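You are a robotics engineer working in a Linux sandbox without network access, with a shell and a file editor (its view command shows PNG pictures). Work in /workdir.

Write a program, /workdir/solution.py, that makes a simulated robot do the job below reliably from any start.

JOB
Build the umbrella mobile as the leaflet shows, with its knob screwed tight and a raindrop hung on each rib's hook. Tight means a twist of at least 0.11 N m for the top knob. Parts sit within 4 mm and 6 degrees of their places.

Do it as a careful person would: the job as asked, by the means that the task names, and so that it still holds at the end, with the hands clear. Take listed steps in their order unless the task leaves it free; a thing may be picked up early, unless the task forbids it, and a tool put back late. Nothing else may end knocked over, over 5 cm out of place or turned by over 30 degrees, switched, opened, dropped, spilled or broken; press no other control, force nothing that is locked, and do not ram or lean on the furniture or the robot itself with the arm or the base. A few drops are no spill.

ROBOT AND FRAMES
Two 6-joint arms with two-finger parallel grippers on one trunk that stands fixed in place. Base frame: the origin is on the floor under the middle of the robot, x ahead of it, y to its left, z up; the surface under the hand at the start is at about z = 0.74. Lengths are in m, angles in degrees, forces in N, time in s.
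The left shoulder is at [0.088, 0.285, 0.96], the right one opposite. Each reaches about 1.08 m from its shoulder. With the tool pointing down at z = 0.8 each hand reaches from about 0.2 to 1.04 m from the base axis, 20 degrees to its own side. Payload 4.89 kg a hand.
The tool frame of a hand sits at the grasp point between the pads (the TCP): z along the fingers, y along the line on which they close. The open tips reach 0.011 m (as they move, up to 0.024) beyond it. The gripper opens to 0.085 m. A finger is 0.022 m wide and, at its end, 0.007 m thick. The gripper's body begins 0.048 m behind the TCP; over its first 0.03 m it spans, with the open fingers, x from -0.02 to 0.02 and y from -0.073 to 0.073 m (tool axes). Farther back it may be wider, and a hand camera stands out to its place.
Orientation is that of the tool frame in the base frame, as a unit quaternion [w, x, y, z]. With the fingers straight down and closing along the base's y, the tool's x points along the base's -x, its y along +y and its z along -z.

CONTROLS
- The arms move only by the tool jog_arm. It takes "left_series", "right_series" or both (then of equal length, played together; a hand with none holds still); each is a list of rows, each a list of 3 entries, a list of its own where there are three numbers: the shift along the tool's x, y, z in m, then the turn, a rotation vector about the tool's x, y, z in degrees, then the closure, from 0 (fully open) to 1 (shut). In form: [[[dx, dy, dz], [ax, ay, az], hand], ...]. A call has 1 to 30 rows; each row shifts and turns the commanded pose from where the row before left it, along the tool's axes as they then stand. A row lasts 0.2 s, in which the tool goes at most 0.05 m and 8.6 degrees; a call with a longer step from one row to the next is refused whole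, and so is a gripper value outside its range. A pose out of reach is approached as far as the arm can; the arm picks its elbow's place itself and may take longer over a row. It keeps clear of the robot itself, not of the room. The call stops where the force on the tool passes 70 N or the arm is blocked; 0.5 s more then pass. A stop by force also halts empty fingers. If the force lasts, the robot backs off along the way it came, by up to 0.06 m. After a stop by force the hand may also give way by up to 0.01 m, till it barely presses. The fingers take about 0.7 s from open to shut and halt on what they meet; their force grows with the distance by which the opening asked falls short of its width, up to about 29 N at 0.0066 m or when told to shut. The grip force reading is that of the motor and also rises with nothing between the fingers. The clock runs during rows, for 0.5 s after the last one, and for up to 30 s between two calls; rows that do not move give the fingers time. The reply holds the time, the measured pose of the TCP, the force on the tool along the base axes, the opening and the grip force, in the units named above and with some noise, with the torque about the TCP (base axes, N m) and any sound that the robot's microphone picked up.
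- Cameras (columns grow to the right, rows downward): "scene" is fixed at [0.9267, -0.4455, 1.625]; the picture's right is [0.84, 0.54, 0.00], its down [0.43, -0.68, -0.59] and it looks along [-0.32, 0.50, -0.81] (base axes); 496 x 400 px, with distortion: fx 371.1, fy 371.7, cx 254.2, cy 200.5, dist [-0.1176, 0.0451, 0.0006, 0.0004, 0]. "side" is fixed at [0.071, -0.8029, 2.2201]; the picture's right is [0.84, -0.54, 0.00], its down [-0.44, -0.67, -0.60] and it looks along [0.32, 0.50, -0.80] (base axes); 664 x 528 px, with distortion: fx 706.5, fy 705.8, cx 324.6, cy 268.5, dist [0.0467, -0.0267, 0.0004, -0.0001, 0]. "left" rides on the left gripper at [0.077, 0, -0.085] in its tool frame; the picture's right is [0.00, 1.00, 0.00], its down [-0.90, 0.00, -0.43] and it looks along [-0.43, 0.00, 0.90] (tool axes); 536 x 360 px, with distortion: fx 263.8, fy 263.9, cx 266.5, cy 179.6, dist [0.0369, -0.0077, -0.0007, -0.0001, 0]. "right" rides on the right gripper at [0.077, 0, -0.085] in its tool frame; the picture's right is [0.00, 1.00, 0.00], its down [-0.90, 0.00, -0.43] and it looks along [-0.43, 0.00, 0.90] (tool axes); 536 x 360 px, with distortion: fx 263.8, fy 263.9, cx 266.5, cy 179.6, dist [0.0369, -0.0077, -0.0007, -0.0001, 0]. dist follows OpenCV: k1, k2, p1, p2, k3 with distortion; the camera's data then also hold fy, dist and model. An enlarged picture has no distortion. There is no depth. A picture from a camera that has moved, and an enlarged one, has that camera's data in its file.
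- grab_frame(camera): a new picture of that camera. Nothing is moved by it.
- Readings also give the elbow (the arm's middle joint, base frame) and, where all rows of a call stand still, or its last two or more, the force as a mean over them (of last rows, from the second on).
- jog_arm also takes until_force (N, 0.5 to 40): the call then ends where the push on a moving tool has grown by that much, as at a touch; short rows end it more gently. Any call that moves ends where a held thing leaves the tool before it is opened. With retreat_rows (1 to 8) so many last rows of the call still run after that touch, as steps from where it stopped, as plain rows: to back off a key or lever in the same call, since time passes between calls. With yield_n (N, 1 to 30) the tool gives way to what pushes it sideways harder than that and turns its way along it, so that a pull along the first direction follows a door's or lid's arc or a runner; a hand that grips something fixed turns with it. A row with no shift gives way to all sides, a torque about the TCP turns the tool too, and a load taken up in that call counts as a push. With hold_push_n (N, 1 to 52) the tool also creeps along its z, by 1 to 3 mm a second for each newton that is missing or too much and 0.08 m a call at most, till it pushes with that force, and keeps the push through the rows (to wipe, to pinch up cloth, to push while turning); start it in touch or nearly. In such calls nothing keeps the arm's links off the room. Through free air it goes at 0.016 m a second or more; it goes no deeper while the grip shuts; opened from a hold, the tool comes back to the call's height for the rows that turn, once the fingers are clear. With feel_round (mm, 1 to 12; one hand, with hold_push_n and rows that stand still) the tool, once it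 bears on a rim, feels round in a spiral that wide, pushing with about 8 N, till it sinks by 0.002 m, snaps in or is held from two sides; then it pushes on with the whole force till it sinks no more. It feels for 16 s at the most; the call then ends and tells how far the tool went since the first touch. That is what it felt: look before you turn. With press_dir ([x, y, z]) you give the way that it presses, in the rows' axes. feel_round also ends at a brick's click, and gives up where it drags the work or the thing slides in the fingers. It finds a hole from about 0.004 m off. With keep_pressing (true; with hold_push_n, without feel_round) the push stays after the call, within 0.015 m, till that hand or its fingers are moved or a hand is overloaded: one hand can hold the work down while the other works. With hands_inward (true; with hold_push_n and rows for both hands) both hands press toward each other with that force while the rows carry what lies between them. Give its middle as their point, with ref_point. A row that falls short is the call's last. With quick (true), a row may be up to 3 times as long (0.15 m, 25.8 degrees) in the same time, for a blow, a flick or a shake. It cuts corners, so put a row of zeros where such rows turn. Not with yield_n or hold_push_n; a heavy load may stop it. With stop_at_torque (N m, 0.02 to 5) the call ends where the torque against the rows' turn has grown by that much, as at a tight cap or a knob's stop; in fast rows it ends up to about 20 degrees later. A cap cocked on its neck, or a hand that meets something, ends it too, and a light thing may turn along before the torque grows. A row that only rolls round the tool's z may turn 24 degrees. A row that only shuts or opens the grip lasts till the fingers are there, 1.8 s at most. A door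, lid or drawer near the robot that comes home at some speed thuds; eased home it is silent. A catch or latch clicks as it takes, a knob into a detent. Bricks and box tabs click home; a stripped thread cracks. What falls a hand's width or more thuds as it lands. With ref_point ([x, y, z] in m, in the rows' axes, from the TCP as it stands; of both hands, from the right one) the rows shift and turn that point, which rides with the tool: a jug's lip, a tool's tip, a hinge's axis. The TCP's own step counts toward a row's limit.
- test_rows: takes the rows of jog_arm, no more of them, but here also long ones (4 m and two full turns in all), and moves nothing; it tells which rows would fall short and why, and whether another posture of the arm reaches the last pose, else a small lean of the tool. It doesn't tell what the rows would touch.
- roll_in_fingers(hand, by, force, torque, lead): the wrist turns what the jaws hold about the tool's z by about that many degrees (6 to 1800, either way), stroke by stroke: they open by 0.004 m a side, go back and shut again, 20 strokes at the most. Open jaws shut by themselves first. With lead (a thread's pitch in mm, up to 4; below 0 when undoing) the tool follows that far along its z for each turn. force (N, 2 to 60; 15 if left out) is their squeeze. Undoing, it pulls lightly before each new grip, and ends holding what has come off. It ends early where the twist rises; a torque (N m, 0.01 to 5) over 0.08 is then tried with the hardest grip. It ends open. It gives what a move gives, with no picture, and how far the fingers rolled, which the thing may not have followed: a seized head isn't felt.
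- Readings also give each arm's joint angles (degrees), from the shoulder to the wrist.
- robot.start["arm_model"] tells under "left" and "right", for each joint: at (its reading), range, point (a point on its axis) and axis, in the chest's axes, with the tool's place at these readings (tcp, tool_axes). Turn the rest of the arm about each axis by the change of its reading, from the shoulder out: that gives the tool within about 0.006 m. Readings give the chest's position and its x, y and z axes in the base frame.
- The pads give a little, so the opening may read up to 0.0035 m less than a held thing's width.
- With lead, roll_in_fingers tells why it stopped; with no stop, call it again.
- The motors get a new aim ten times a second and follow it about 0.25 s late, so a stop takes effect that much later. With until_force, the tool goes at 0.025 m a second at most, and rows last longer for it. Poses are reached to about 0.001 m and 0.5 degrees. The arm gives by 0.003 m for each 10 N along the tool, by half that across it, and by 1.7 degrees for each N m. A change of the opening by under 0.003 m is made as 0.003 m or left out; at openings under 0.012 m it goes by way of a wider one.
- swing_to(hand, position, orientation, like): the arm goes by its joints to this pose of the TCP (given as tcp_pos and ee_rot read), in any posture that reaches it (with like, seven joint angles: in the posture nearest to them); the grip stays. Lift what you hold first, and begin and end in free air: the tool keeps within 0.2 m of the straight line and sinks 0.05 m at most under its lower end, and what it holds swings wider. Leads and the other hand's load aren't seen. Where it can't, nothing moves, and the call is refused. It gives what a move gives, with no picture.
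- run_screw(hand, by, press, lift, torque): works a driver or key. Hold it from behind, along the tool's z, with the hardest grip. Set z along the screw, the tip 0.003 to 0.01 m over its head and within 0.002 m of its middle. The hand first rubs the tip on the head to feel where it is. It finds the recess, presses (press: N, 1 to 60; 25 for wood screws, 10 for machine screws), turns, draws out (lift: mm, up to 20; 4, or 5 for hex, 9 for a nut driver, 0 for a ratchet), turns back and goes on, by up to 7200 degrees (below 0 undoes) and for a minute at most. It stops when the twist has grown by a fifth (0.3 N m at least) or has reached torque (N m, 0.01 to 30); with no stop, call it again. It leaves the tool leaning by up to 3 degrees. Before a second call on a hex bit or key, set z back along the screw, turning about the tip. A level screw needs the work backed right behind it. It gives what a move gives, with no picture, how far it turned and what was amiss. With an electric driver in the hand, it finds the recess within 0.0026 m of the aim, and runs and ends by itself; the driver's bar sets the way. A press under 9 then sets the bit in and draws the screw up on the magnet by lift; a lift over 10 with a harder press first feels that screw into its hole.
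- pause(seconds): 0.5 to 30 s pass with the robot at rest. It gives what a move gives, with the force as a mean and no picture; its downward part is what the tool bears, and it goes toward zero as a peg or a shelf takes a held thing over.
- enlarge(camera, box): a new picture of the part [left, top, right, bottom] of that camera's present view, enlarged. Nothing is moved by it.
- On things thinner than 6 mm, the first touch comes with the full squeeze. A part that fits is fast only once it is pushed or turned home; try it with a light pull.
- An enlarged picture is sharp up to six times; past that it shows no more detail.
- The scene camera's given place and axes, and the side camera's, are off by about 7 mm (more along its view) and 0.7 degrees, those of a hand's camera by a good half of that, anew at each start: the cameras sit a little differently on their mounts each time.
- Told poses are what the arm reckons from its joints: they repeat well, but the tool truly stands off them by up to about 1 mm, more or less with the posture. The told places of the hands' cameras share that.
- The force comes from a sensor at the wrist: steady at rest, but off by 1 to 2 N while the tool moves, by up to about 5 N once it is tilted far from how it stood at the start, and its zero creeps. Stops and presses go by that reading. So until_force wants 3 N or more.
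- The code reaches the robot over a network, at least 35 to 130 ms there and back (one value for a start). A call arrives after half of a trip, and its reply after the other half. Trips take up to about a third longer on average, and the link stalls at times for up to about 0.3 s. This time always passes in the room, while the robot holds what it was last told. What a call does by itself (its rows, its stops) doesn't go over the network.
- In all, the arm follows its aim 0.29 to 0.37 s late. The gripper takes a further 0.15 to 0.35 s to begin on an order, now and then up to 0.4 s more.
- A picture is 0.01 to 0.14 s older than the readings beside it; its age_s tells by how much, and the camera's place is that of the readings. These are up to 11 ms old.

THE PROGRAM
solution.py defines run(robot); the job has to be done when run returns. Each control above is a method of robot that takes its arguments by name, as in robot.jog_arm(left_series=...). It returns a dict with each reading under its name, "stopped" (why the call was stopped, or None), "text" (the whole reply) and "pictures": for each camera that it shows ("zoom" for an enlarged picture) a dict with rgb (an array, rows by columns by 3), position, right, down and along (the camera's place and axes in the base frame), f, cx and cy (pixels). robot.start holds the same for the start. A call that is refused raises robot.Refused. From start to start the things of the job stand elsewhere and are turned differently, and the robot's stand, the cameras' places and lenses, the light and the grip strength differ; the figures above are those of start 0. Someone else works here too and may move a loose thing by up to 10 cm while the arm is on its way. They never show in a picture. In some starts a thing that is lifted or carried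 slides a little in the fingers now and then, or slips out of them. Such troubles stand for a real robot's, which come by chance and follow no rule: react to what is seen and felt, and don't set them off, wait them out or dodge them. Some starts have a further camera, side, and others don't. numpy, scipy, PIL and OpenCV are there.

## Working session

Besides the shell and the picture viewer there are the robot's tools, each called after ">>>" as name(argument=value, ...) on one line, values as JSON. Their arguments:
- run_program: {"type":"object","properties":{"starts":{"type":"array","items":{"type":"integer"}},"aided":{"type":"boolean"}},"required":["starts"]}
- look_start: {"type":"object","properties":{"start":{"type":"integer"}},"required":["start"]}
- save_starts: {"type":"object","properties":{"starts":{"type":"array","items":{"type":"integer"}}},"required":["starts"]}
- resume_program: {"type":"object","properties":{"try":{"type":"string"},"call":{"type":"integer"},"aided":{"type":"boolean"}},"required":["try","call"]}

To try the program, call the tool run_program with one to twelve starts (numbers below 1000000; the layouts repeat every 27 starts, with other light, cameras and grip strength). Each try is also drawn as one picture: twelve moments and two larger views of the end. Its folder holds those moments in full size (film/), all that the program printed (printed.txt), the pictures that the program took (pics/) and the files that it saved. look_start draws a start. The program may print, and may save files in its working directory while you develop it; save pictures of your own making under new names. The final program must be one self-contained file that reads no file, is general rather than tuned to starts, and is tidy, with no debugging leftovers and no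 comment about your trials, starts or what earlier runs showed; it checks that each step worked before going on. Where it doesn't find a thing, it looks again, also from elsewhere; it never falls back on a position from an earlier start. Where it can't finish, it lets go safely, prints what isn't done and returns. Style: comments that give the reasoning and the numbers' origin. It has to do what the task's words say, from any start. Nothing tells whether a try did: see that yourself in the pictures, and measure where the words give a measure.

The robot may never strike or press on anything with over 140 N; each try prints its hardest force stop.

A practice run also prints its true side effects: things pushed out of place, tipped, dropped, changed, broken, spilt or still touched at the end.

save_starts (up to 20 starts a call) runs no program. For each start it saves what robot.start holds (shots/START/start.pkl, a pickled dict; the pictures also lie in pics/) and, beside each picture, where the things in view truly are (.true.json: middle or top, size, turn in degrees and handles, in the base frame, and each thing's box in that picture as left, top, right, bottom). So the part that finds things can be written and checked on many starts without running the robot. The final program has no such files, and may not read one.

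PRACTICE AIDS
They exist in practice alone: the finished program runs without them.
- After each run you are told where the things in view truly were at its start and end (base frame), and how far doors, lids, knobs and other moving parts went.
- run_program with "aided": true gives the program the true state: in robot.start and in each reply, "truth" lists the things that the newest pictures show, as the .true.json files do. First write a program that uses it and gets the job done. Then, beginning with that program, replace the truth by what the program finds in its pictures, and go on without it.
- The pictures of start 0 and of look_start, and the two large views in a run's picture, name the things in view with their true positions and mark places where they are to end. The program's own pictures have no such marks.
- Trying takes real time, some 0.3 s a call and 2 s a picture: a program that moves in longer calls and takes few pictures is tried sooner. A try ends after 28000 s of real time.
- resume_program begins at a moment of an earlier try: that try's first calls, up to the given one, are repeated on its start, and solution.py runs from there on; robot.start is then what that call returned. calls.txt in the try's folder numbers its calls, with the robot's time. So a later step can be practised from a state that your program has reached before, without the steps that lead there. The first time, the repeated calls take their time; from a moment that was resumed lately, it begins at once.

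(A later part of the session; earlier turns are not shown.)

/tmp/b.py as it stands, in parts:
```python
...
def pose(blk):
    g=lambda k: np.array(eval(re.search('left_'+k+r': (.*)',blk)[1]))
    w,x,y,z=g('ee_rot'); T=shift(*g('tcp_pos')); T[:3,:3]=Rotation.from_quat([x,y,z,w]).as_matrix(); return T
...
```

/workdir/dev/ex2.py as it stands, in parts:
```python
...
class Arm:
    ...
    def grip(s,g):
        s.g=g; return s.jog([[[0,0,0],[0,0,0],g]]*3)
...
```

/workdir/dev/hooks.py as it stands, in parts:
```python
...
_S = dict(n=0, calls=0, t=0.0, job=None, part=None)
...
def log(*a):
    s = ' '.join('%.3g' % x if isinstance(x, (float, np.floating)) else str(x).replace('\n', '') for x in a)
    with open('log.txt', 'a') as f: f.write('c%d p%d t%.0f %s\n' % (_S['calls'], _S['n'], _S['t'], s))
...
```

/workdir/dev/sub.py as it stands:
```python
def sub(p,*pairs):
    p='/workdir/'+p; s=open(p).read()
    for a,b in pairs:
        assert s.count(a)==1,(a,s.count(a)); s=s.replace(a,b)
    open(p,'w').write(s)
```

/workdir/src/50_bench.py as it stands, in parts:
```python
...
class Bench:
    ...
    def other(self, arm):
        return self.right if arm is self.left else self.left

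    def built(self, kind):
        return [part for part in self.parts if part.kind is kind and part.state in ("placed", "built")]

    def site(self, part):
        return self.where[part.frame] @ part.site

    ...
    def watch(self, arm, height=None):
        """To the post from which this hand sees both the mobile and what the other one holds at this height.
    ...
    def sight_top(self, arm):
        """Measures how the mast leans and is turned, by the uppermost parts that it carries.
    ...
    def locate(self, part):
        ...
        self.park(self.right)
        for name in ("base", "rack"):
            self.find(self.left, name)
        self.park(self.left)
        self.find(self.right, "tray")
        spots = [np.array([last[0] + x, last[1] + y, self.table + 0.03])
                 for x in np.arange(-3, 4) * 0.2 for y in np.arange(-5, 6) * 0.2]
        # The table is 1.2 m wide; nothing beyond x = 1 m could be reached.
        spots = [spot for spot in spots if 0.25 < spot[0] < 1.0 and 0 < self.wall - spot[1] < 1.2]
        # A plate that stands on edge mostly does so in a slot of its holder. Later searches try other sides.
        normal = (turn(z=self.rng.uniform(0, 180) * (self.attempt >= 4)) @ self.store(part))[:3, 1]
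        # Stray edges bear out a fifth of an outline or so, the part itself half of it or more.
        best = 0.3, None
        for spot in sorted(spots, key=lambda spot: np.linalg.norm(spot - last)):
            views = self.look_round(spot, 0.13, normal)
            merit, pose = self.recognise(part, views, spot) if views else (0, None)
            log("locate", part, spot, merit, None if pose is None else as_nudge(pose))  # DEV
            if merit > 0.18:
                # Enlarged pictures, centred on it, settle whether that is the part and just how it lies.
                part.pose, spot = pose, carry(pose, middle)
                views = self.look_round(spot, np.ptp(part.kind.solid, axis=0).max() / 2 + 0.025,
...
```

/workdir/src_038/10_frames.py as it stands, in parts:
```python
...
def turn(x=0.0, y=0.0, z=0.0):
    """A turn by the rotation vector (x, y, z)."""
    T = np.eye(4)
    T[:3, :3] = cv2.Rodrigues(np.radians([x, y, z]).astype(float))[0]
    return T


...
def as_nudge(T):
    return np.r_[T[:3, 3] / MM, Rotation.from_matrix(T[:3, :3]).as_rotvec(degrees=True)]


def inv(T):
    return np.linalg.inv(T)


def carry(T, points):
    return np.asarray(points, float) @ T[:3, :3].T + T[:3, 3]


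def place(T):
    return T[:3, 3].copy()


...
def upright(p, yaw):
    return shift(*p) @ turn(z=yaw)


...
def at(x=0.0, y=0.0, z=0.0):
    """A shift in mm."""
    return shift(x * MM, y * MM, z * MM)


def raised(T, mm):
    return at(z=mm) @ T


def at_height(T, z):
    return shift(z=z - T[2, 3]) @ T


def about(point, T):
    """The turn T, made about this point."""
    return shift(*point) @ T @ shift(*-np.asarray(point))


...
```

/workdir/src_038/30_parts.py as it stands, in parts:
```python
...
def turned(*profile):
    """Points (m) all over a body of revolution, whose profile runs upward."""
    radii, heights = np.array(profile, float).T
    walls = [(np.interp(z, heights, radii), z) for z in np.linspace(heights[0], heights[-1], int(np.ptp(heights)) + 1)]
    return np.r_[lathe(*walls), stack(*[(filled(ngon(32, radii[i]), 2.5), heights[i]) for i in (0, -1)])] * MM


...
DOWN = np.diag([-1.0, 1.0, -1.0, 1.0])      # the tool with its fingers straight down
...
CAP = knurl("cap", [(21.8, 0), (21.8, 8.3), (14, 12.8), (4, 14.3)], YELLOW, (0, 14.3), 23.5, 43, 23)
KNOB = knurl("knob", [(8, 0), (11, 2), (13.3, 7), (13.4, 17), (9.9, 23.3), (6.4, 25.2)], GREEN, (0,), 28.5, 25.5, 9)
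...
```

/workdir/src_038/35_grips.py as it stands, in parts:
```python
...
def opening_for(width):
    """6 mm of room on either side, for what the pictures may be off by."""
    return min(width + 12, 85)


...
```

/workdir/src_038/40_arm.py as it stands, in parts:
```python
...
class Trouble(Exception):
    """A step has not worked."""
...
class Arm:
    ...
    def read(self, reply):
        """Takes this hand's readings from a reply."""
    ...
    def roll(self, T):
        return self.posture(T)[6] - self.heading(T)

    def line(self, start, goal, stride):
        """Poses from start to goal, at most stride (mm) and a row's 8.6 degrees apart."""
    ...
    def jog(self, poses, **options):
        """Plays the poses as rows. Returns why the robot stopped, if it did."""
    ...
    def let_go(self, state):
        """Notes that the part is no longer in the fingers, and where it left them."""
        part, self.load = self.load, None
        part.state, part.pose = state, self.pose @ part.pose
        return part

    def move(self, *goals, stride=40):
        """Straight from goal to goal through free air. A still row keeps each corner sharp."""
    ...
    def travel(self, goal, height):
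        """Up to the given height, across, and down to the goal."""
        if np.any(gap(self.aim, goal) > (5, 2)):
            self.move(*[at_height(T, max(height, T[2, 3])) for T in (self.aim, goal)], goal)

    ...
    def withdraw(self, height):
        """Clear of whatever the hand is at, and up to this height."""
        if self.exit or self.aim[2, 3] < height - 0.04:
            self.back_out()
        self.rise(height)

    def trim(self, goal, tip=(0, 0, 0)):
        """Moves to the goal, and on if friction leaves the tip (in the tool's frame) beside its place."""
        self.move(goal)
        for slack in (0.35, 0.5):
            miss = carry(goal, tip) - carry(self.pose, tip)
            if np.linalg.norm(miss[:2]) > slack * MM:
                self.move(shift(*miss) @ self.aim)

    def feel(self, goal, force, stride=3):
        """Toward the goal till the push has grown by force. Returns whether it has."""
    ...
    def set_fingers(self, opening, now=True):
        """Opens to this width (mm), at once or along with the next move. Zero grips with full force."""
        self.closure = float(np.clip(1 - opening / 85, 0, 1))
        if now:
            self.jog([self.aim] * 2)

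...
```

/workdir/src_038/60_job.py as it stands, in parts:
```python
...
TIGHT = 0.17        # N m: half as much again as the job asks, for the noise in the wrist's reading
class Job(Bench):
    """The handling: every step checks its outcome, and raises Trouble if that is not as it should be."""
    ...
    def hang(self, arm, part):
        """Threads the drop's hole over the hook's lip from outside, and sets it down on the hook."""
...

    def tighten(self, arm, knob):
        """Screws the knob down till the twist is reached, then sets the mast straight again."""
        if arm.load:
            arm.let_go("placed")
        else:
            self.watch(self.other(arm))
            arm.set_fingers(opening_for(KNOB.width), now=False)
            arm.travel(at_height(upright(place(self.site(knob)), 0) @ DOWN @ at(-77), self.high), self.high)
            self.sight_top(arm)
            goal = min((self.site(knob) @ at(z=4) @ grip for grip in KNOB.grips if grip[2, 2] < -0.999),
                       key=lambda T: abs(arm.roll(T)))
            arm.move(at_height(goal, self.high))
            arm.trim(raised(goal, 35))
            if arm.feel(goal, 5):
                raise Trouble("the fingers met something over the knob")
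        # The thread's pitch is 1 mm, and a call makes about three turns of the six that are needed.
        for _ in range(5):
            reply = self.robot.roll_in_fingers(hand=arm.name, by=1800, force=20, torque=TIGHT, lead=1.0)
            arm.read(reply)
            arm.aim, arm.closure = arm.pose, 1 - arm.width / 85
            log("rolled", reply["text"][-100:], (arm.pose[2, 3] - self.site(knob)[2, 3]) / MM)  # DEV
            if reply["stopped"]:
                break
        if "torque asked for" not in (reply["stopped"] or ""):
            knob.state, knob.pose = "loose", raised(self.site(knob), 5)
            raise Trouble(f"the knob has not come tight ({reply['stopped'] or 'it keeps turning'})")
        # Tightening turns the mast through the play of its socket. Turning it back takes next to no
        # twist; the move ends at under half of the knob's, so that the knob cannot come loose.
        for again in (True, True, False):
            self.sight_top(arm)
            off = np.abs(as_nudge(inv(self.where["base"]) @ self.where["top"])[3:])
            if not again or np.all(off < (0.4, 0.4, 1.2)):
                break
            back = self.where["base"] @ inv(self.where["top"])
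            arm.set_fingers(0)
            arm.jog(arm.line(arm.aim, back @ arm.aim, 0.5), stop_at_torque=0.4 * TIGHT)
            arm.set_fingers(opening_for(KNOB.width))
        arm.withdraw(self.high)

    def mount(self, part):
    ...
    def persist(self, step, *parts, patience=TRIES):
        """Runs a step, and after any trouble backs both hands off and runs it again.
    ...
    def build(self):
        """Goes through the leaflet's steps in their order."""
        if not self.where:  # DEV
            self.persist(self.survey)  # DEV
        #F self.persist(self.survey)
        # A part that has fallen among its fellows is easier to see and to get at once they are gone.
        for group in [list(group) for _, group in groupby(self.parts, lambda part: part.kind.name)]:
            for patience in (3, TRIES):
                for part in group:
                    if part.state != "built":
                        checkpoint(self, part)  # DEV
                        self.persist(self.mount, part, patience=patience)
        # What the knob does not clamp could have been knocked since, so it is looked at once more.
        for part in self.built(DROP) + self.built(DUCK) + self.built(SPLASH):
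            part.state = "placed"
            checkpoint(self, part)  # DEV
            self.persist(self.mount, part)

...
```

```bash
cd /workdir && cp -r src src_040 && python3 - <<'EOF'
exec(open('/workdir/dev/sub.py').read())
sub('src/50_bench.py', ('''        spots = [spot for spot in spots if 0.25 < spot[0] < 1.0 and 0 < self.wall - spot[1] < 1.2]
''', '''        spots = [spot for spot in spots if 0.25 < spot[0] < 1.0 and 0 < self.wall - spot[1] < 1.2]
        # Cap and knob may have dropped on to the rod, which is too high up for views of the table.
        if part.kind in (CAP, KNOB):
            spots.append(carry(self.site(part), middle))
'''))
sub('src/60_job.py', ('''    def tighten(self, arm, knob):
        """Screws the knob down till the twist is reached, then sets the mast straight again."""
        if arm.load:
            arm.let_go("placed")
        else:
            self.watch(self.other(arm))
            arm.set_fingers(opening_for(KNOB.width), now=False)
            arm.travel(at_height(upright(place(self.site(knob)), 0) @ DOWN @ at(-77), self.high), self.high)
            self.sight_top(arm)
            goal = min((self.site(knob) @ at(z=4) @ grip for grip in KNOB.grips if grip[2, 2] < -0.999),
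                       key=lambda T: abs(arm.roll(T)))
            arm.move(at_height(goal, self.high))
            arm.trim(raised(goal, 35))
            if arm.feel(goal, 5):
                raise Trouble("the fingers met something over the knob")
''', '''    def look_down(self, arm, knob):
        """Sights the top with this hand's camera over the knob, and the other hand at its post."""
        self.watch(self.other(arm))
        arm.set_fingers(opening_for(KNOB.width), now=False)
        arm.travel(at_height(upright(place(self.site(knob)), 0) @ DOWN @ at(-77), self.high), self.high)
        self.sight_top(arm)

    def straddle(self, arm, pose):
        """Lowers the open fingers round the knob, which is on the rod at this pose."""
        goal = min((pose @ grip for grip in KNOB.grips if grip[2, 2] < -0.999), key=lambda T: abs(arm.roll(T)))
        arm.move(at_height(goal, self.high))
        arm.trim(raised(goal, 35))
        if arm.feel(goal, 5):
            raise Trouble("the fingers met something over the knob")

    def askew(self):
        """How far (degrees) the top was last seen to lean about the base's x and y, and to be turned."""
        return np.abs(as_nudge(inv(self.where["base"]) @ self.where["top"])[3:])

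    def straighten(self, arm):
        """Sets the mast straight in its socket by the tight knob, which the fingers straddle.

        That takes next to no twist; the move ends at under half of the knob's, so that it cannot come loose.
        """
        for again in (True, True, False):
            self.sight_top(arm)
            if not again or np.all(self.askew() < (0.4, 0.4, 1.2)):
                break
            back = self.where["base"] @ inv(self.where["top"])
            arm.set_fingers(0)
            arm.jog(arm.line(arm.aim, back @ arm.aim, 0.5), stop_at_torque=0.4 * TIGHT)
            arm.set_fingers(opening_for(KNOB.width))
        arm.withdraw(self.high)

    def tighten(self, arm, knob):
        """Screws the knob down till the twist is reached. That turns the mast through the play of its socket."""
        if arm.load:
            arm.let_go("placed")
        else:
            self.look_down(arm, knob)
            self.straddle(arm, self.site(knob) @ at(z=4))
'''), ('''        # Tightening turns the mast through the play of its socket. Turning it back takes next to no
        # twist; the move ends at under half of the knob's, so that the knob cannot come loose.
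        for again in (True, True, False):
            self.sight_top(arm)
            off = np.abs(as_nudge(inv(self.where["base"]) @ self.where["top"])[3:])
            if not again or np.all(off < (0.4, 0.4, 1.2)):
                break
            back = self.where["base"] @ inv(self.where["top"])
            arm.set_fingers(0)
            arm.jog(arm.line(arm.aim, back @ arm.aim, 0.5), stop_at_torque=0.4 * TIGHT)
            arm.set_fingers(opening_for(KNOB.width))
        arm.withdraw(self.high)
''', '''        self.straighten(arm)

    def square_up(self, knob):
        """The mast turns at the lightest touch on a rib, so it is measured once more when the drops hang."""
        self.look_down(self.left, knob)
        # At the hooks, 1.5 degrees come to 2.7 of the 4 mm that the job allows.
        if self.askew()[2] > 1.5:
            self.straddle(self.left, self.site(knob))
            self.straighten(self.left)
'''), ('''        # What the knob does not clamp could have been knocked since''', '''        self.persist(self.square_up, *self.built(KNOB))
        # What the knob does not clamp could have been knocked since'''))
EOF
cat build.py | head -30; grep -n "checkpoint knob\|checkpoint drop 6" runs/038_start{44,45,47,52,53}/log.txt | head -20
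```

```text
import sys,glob
a=dict(x.split('=',1) for x in sys.argv[1:] if '=' in x)
s=''.join(open(f).read() for f in sorted(glob.glob('/workdir/src/*.py')))
if 'final' in sys.argv:
    s=''.join(l for l in s.splitlines(True) if not l.rstrip().endswith('# DEV')).replace('#F ','')
else:
    s+=open('/workdir/dev/hooks.py').read()
    s+='RESUME = %r\nSTOP_AT = %r\n'%(open(a['resume'],'rb').read() if 'resume' in a else None,a.get('stop'))
    if 'extra' in a: s+=open(a['extra']).read()
compile(s,'solution.py','exec'); open('/workdir/solution.py','w').write(s); print(len(s.splitlines()),'lines')
runs/038_start44/log.txt:138:c344 p73 t658 == checkpoint knob stored
runs/038_start44/log.txt:193:c492 p104 t1105 == checkpoint drop 6 stored
runs/038_start44/log.txt:212:c523 p114 t1160 == checkpoint drop 6 placed
runs/038_start45/log.txt:135:c340 p73 t677 == checkpoint knob stored
runs/038_start45/log.txt:189:c482 p102 t1121 == checkpoint drop 6 stored
runs/038_start45/log.txt:207:c510 p111 t1170 == checkpoint drop 6 placed
runs/038_start47/log.txt:140:c354 p73 t691 == checkpoint knob stored
runs/038_start47/log.txt:194:c497 p102 t1123 == checkpoint drop 6 stored
runs/038_start47/log.txt:212:c527 p111 t1173 == checkpoint drop 6 placed
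runs/038_start52/log.txt:135:c326 p74 t626 == checkpoint knob stored
runs/038_start52/log.txt:191:c477 p107 t1064 == checkpoint drop 6 stored
runs/038_start52/log.txt:209:c504 p116 t1111 == checkpoint drop 6 placed
runs/038_start53/log.txt:138:c335 p73 t637 == checkpoint knob stored
runs/038_start53/log.txt:260:c526 p113 t1204 == checkpoint drop 6 stored
runs/038_start53/log.txt:278:c556 p122 t1254 == checkpoint drop 6 placed
```

```bash
cd /workdir && cat > dev/x41.py <<'EOF'
_seat, _square = Job.seat, Job.square_up
def seat(self, arm, part, site):
    _seat(self, arm, part, site)
    if part.kind is KNOB and not _S.get('once'):
        _S['once'] = True
        arm.let_go('lost'); arm.set_fingers(40)
        raise Trouble('TEST knob let go')
def square(self, knob):
    if not _S.get('twice'):
        _S['twice'] = True
        top, arm = self.where['top'], self.left
        self.look_down(arm, knob); self.straddle(arm, self.site(knob)); arm.set_fingers(0)
        arm.jog(arm.line(arm.aim, about(place(top), turn(z=-3)) @ arm.aim, 0.5), stop_at_torque=0.1)
        arm.set_fingers(opening_for(KNOB.width)); arm.withdraw(self.high)
        self.where['top'] = top; log('TEST turned')
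    _square(self, knob)
Job.seat, Job.square_up = seat, square
EOF
python3 build.py resume=runs/038_start52/state_326.pkl extra=dev/x41.py
```

```text
2280 lines
```

>>> resume_program(try="runs/038_start52", call=326)

```text
start 52: the program ran to its end; ended at 1242 s after 245 calls; force stops 0; side effects: none; picture: runs/041_start52/film.png
truly, at the start (base frame, m): puddle base middle [0.855, -0.009, 0.758], turned -139.0 degrees; plywood duck middle [0.741, -0.341, 0.772], turned -107.0 degrees; plywood duck middle [0.785, -0.355, 0.772], turned -107.0 degrees; plywood splash middle [0.829, -0.367, 0.772], turned -107.0 degrees; plywood splash middle [0.873, -0.381, 0.772], turned -107.0 degrees; mobile mast middle [0.935, -0.259, 0.849], turned -107.0 degrees; slotted hub middle [0.789, -0.23, 0.772], turned -107.0 degrees; umbrella rib middle [0.73, 0.235, 0.782], turned -79.0 degrees; hanging raindrop middle [0.709, 0.348, 0.781], turned -79.0 degrees; umbrella rib middle [0.765, 0.242, 0.782], turned -79.0 degrees; hanging raindrop middle [0.744, 0.355, 0.781], turned -79.0 degrees; umbrella rib middle [0.801, 0.248, 0.782], turned -79.0 degrees; hanging raindrop middle [0.78, 0.361, 0.781], turned -79.0 degrees; umbrella rib middle [0.836, 0.255, 0.782], turned -79.0 degrees; hanging raindrop middle [0.815, 0.368, 0.781], turned -79.0 degrees; umbrella rib middle [0.871, 0.261, 0.782], turned -79.0 degrees
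truly, at the end (base frame, m): puddle base middle [0.673, -0.007, 0.758], turned -139.0 degrees; plywood duck middle [0.612, 0.001, 0.774], turned -140.0 degrees; plywood duck middle [0.684, 0.063, 0.774], turned -140.0 degrees; plywood splash middle [0.658, -0.06, 0.774], turned -139.0 degrees; plywood splash middle [0.737, 0.008, 0.774], turned -140.0 degrees; mobile mast middle [0.675, 0.0, 0.853], turned -80.0 degrees; slotted hub middle [0.676, 0.0, 0.89], turned -80.0 degrees; umbrella rib middle [0.629, -0.041, 0.904], turned -139.0 degrees; hanging raindrop middle [0.597, -0.068, 0.876], turned -50.0 degrees; umbrella rib middle [0.723, 0.04, 0.905], turned 41.0 degrees; hanging raindrop middle [0.753, 0.065, 0.878], turned -50.0 degrees; umbrella rib middle [0.687, -0.062, 0.904], turned -79.0 degrees; hanging raindrop middle [0.695, -0.102, 0.875], turned 10.0 degrees; umbrella rib middle [0.664, 0.06, 0.905], turned 100.0 degrees; hanging raindrop middle [0.657, 0.1, 0.878], turned 10.0 degrees; umbrella rib middle [0.734, -0.021, 0.904], turned -19.0 degrees
Trouble: TEST knob let go.
The mobile is built and its knob is tight.
```

```bash
cd /workdir && uptime && grep -v guess runs/041_start52/log.txt | grep -n "TEST\|locate\|closer\|top\|rolled\|confirm\|TROUBLE\|END" | cut -c1-190; ls -l --time-style=full-iso runs/041_start52/q075.png runs/041_start52/log.txt runs/041_start52/film.png solution.py; python3 build.py final && awk 'length>120' solution.py | wc -l && grep -n "DEV\| log(\|#F\|checkpoint\|restore(\|pickle\|truth\|TEST" solution.py; diff final_039.py solution.py | wc -l
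```

```text
 16:01:46 up 22:21,  0 users,  load average: 0.00, 0.00, 0.00
6:c338 p78 t648 top [ 0.04 -0.01  0.82  0.28  0.4   0.03] [0.77]
8:c342 p78 t658 TROUBLE TEST knob let go
13:c360 p84 t707 locate knob [0.67 0.   0.96] 0.892 [676.01  -0.18 952.32  -4.34  -3.76  43.59]
14:c366 p87 t718 closer knob [0.67 0.   0.96] 0.905 [674.64   0.34 952.95   0.03   0.18  41.78]
15:c370 p89 t731 top [ 0.04 -0.01 -0.05 -0.98  0.01  0.37] [0.55 0.45 0.4  0.4 ]
16:c375 p89 t806 rolled 8]chest axes: [[1.0, 0.0, 0.0], [0.0, 1.0, 0.0], [0.0, 0.0, 1.0]]fingers rolled: 1050.0strokes: 7 30
17:c376 p89 t871 rolled 98]chest axes: [[1.0, 0.0, 0.0], [0.0, 1.0, 0.0], [0.0, 0.0, 1.0]]fingers rolled: 900.0strokes: 6 28.3
19:c377 p89 t908 rolled  1.0]]fingers rolled: 248.0strokes: 4stopped: the twist at the wrist rose to the torque asked for 28
20:c379 p91 t908 top [ 0.04  0.02  1.25 -1.33  0.39 -2.16] [0.77 0.72 0.35 0.33]
21:c384 p93 t915 top [ 0.05  0.06  1.73 -1.1   0.31  0.02] [0.73 0.65 0.39 0.37]
22:c389 p95 t921 top [ 0.06  0.09  1.74 -1.14  0.13  0.41] [0.73 0.6  0.51 0.41]
23:c392 p96 t925 confirm knob left [1.01 0.45] [[0.65]] 1
31:c415 p100 t968 confirm drop 1 right [2.43 1.12] [[0.82]] 0.378
39:c437 p104 t1009 confirm drop 2 right [3.39 1.49] [[0.6]] 0.677
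47:c459 p108 t1050 confirm drop 3 right [2.07 0.8 ] [[0.66]] 0.495
55:c478 p112 t1087 confirm drop 4 right [2.16 0.37] [[0.45]] 0.748
63:c500 p116 t1132 confirm drop 5 left [1.71 0.58] [[0.74]] 0.654
71:c521 p120 t1176 confirm drop 6 left [3.01 0.65] [[0.84]] 0.652
72:c524 p122 t1181 top [ 0.06  0.11  0.86 -0.33  0.5   0.45] [0.76 0.73 0.73 0.39]
73:c534 p122 t1198 TEST turned
74:c537 p124 t1200 top [ 0.06  0.1   0.67 -0.09  0.53 -1.7 ] [0.75 0.74 0.71 0.42]
75:c544 p126 t1209 top [ 0.07  0.1   0.72 -0.12  0.47 -1.75] [0.77 0.7  0.67 0.58]
76:c549 p128 t1214 top [ 0.07  0.11  1.05 -0.14  0.49 -0.36] [0.8  0.69 0.68 0.66]
77:c554 p130 t1219 top [ 0.08  0.11  0.53 -0.15  0.39 -0.12] [0.8  0.73 0.69 0.6 ]
79:c557 p131 t1223 confirm drop 1 right [1.02 0.2 ] [[0.86]] 0.367
81:c558 p132 t1223 confirm drop 2 right [1.02 0.26] [[0.62]] 0.67
83:c559 p133 t1223 confirm drop 3 right [1.03 0.63] [[0.88]] 0.512
85:c560 p134 t1223 confirm drop 4 right [1.03 0.75] [[0.45]] 0.758
87:c562 p135 t1226 confirm drop 5 left [1.53 0.18] [[0.69]] 0.639
89:c564 p136 t1230 confirm drop 6 left [1.31 0.5 ] [[0.71]] 0.639
91:c566 p137 t1233 confirm duck 1 left [2.97 0.13] [[0.7]] 0.462
93:c567 p138 t1233 confirm duck 2 left [2.4 0.3] [[0.39]] 0.49
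95:c568 p139 t1233 confirm splash 1 left [3.05 0.  ] [[0.83]] 0.559
97:c569 p140 t1233 confirm splash 2 left [2.35 0.21] [[0.81]] 0.591
98:c571 p140 t1242 END cpu 18.2
-rw-r--r-- 1 agent agent 1367635 1970-01-01 00:00:00.000000000 +0000 runs/041_start52/film.png
-rw-r--r-- 1 agent agent    8641 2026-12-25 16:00:33.282877816 +0000 runs/041_start52/log.txt
-rw-r--r-- 1 agent agent  198271 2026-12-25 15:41:57.754360269 +0000 runs/041_start52/q075.png
-rw-r--r-- 1 agent agent  138481 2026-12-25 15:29:55.991600494 +0000 solution.py
2167 lines
0
82
```

```bash
cd /workdir && cp solution.py untallied_041.py && mv src src_041 && cp -r src_040 src && cp final_039.py solution.py && for d in runs/039_start* runs/040_start*; do cmp -s solution.py $d/solution.py && echo -n "same " || echo -n "DIFF "; done; echo; cat runs/039_start*/printed.txt runs/040_start*/printed.txt | sed 's/ [0-9] / /' | sort | uniq -c | sort -rn | cut -c1-130; grep -l slipped runs/0{39,40}_start*/printed.txt | wc -l
```

```text
same same same same same same same same same same same same same same same same same same same same same same same same 
     24 The mobile is built and its knob is tight.
      4 Trouble: the drop has slipped out of the fingers.
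      4 Trouble: the base was not where it had been.
      3 Trouble: the splash has slipped out of the fingers.
      1 Trouble: the splash cannot be made out in the fingers.
      1 Trouble: the right hand stopped on its way (stopped in row (right hand): the held thing left the tool; the commanded pose 
      1 Trouble: the knob has slipped out of the fingers.
      1 Trouble: the fingers missed the splash 2.
      1 Trouble: the duck did not go home.
      1 Trouble: the drop does not show in its place.
      1 Trouble: the cap has slipped out of the fingers.
      1 Trouble: the base does not move.
6
```

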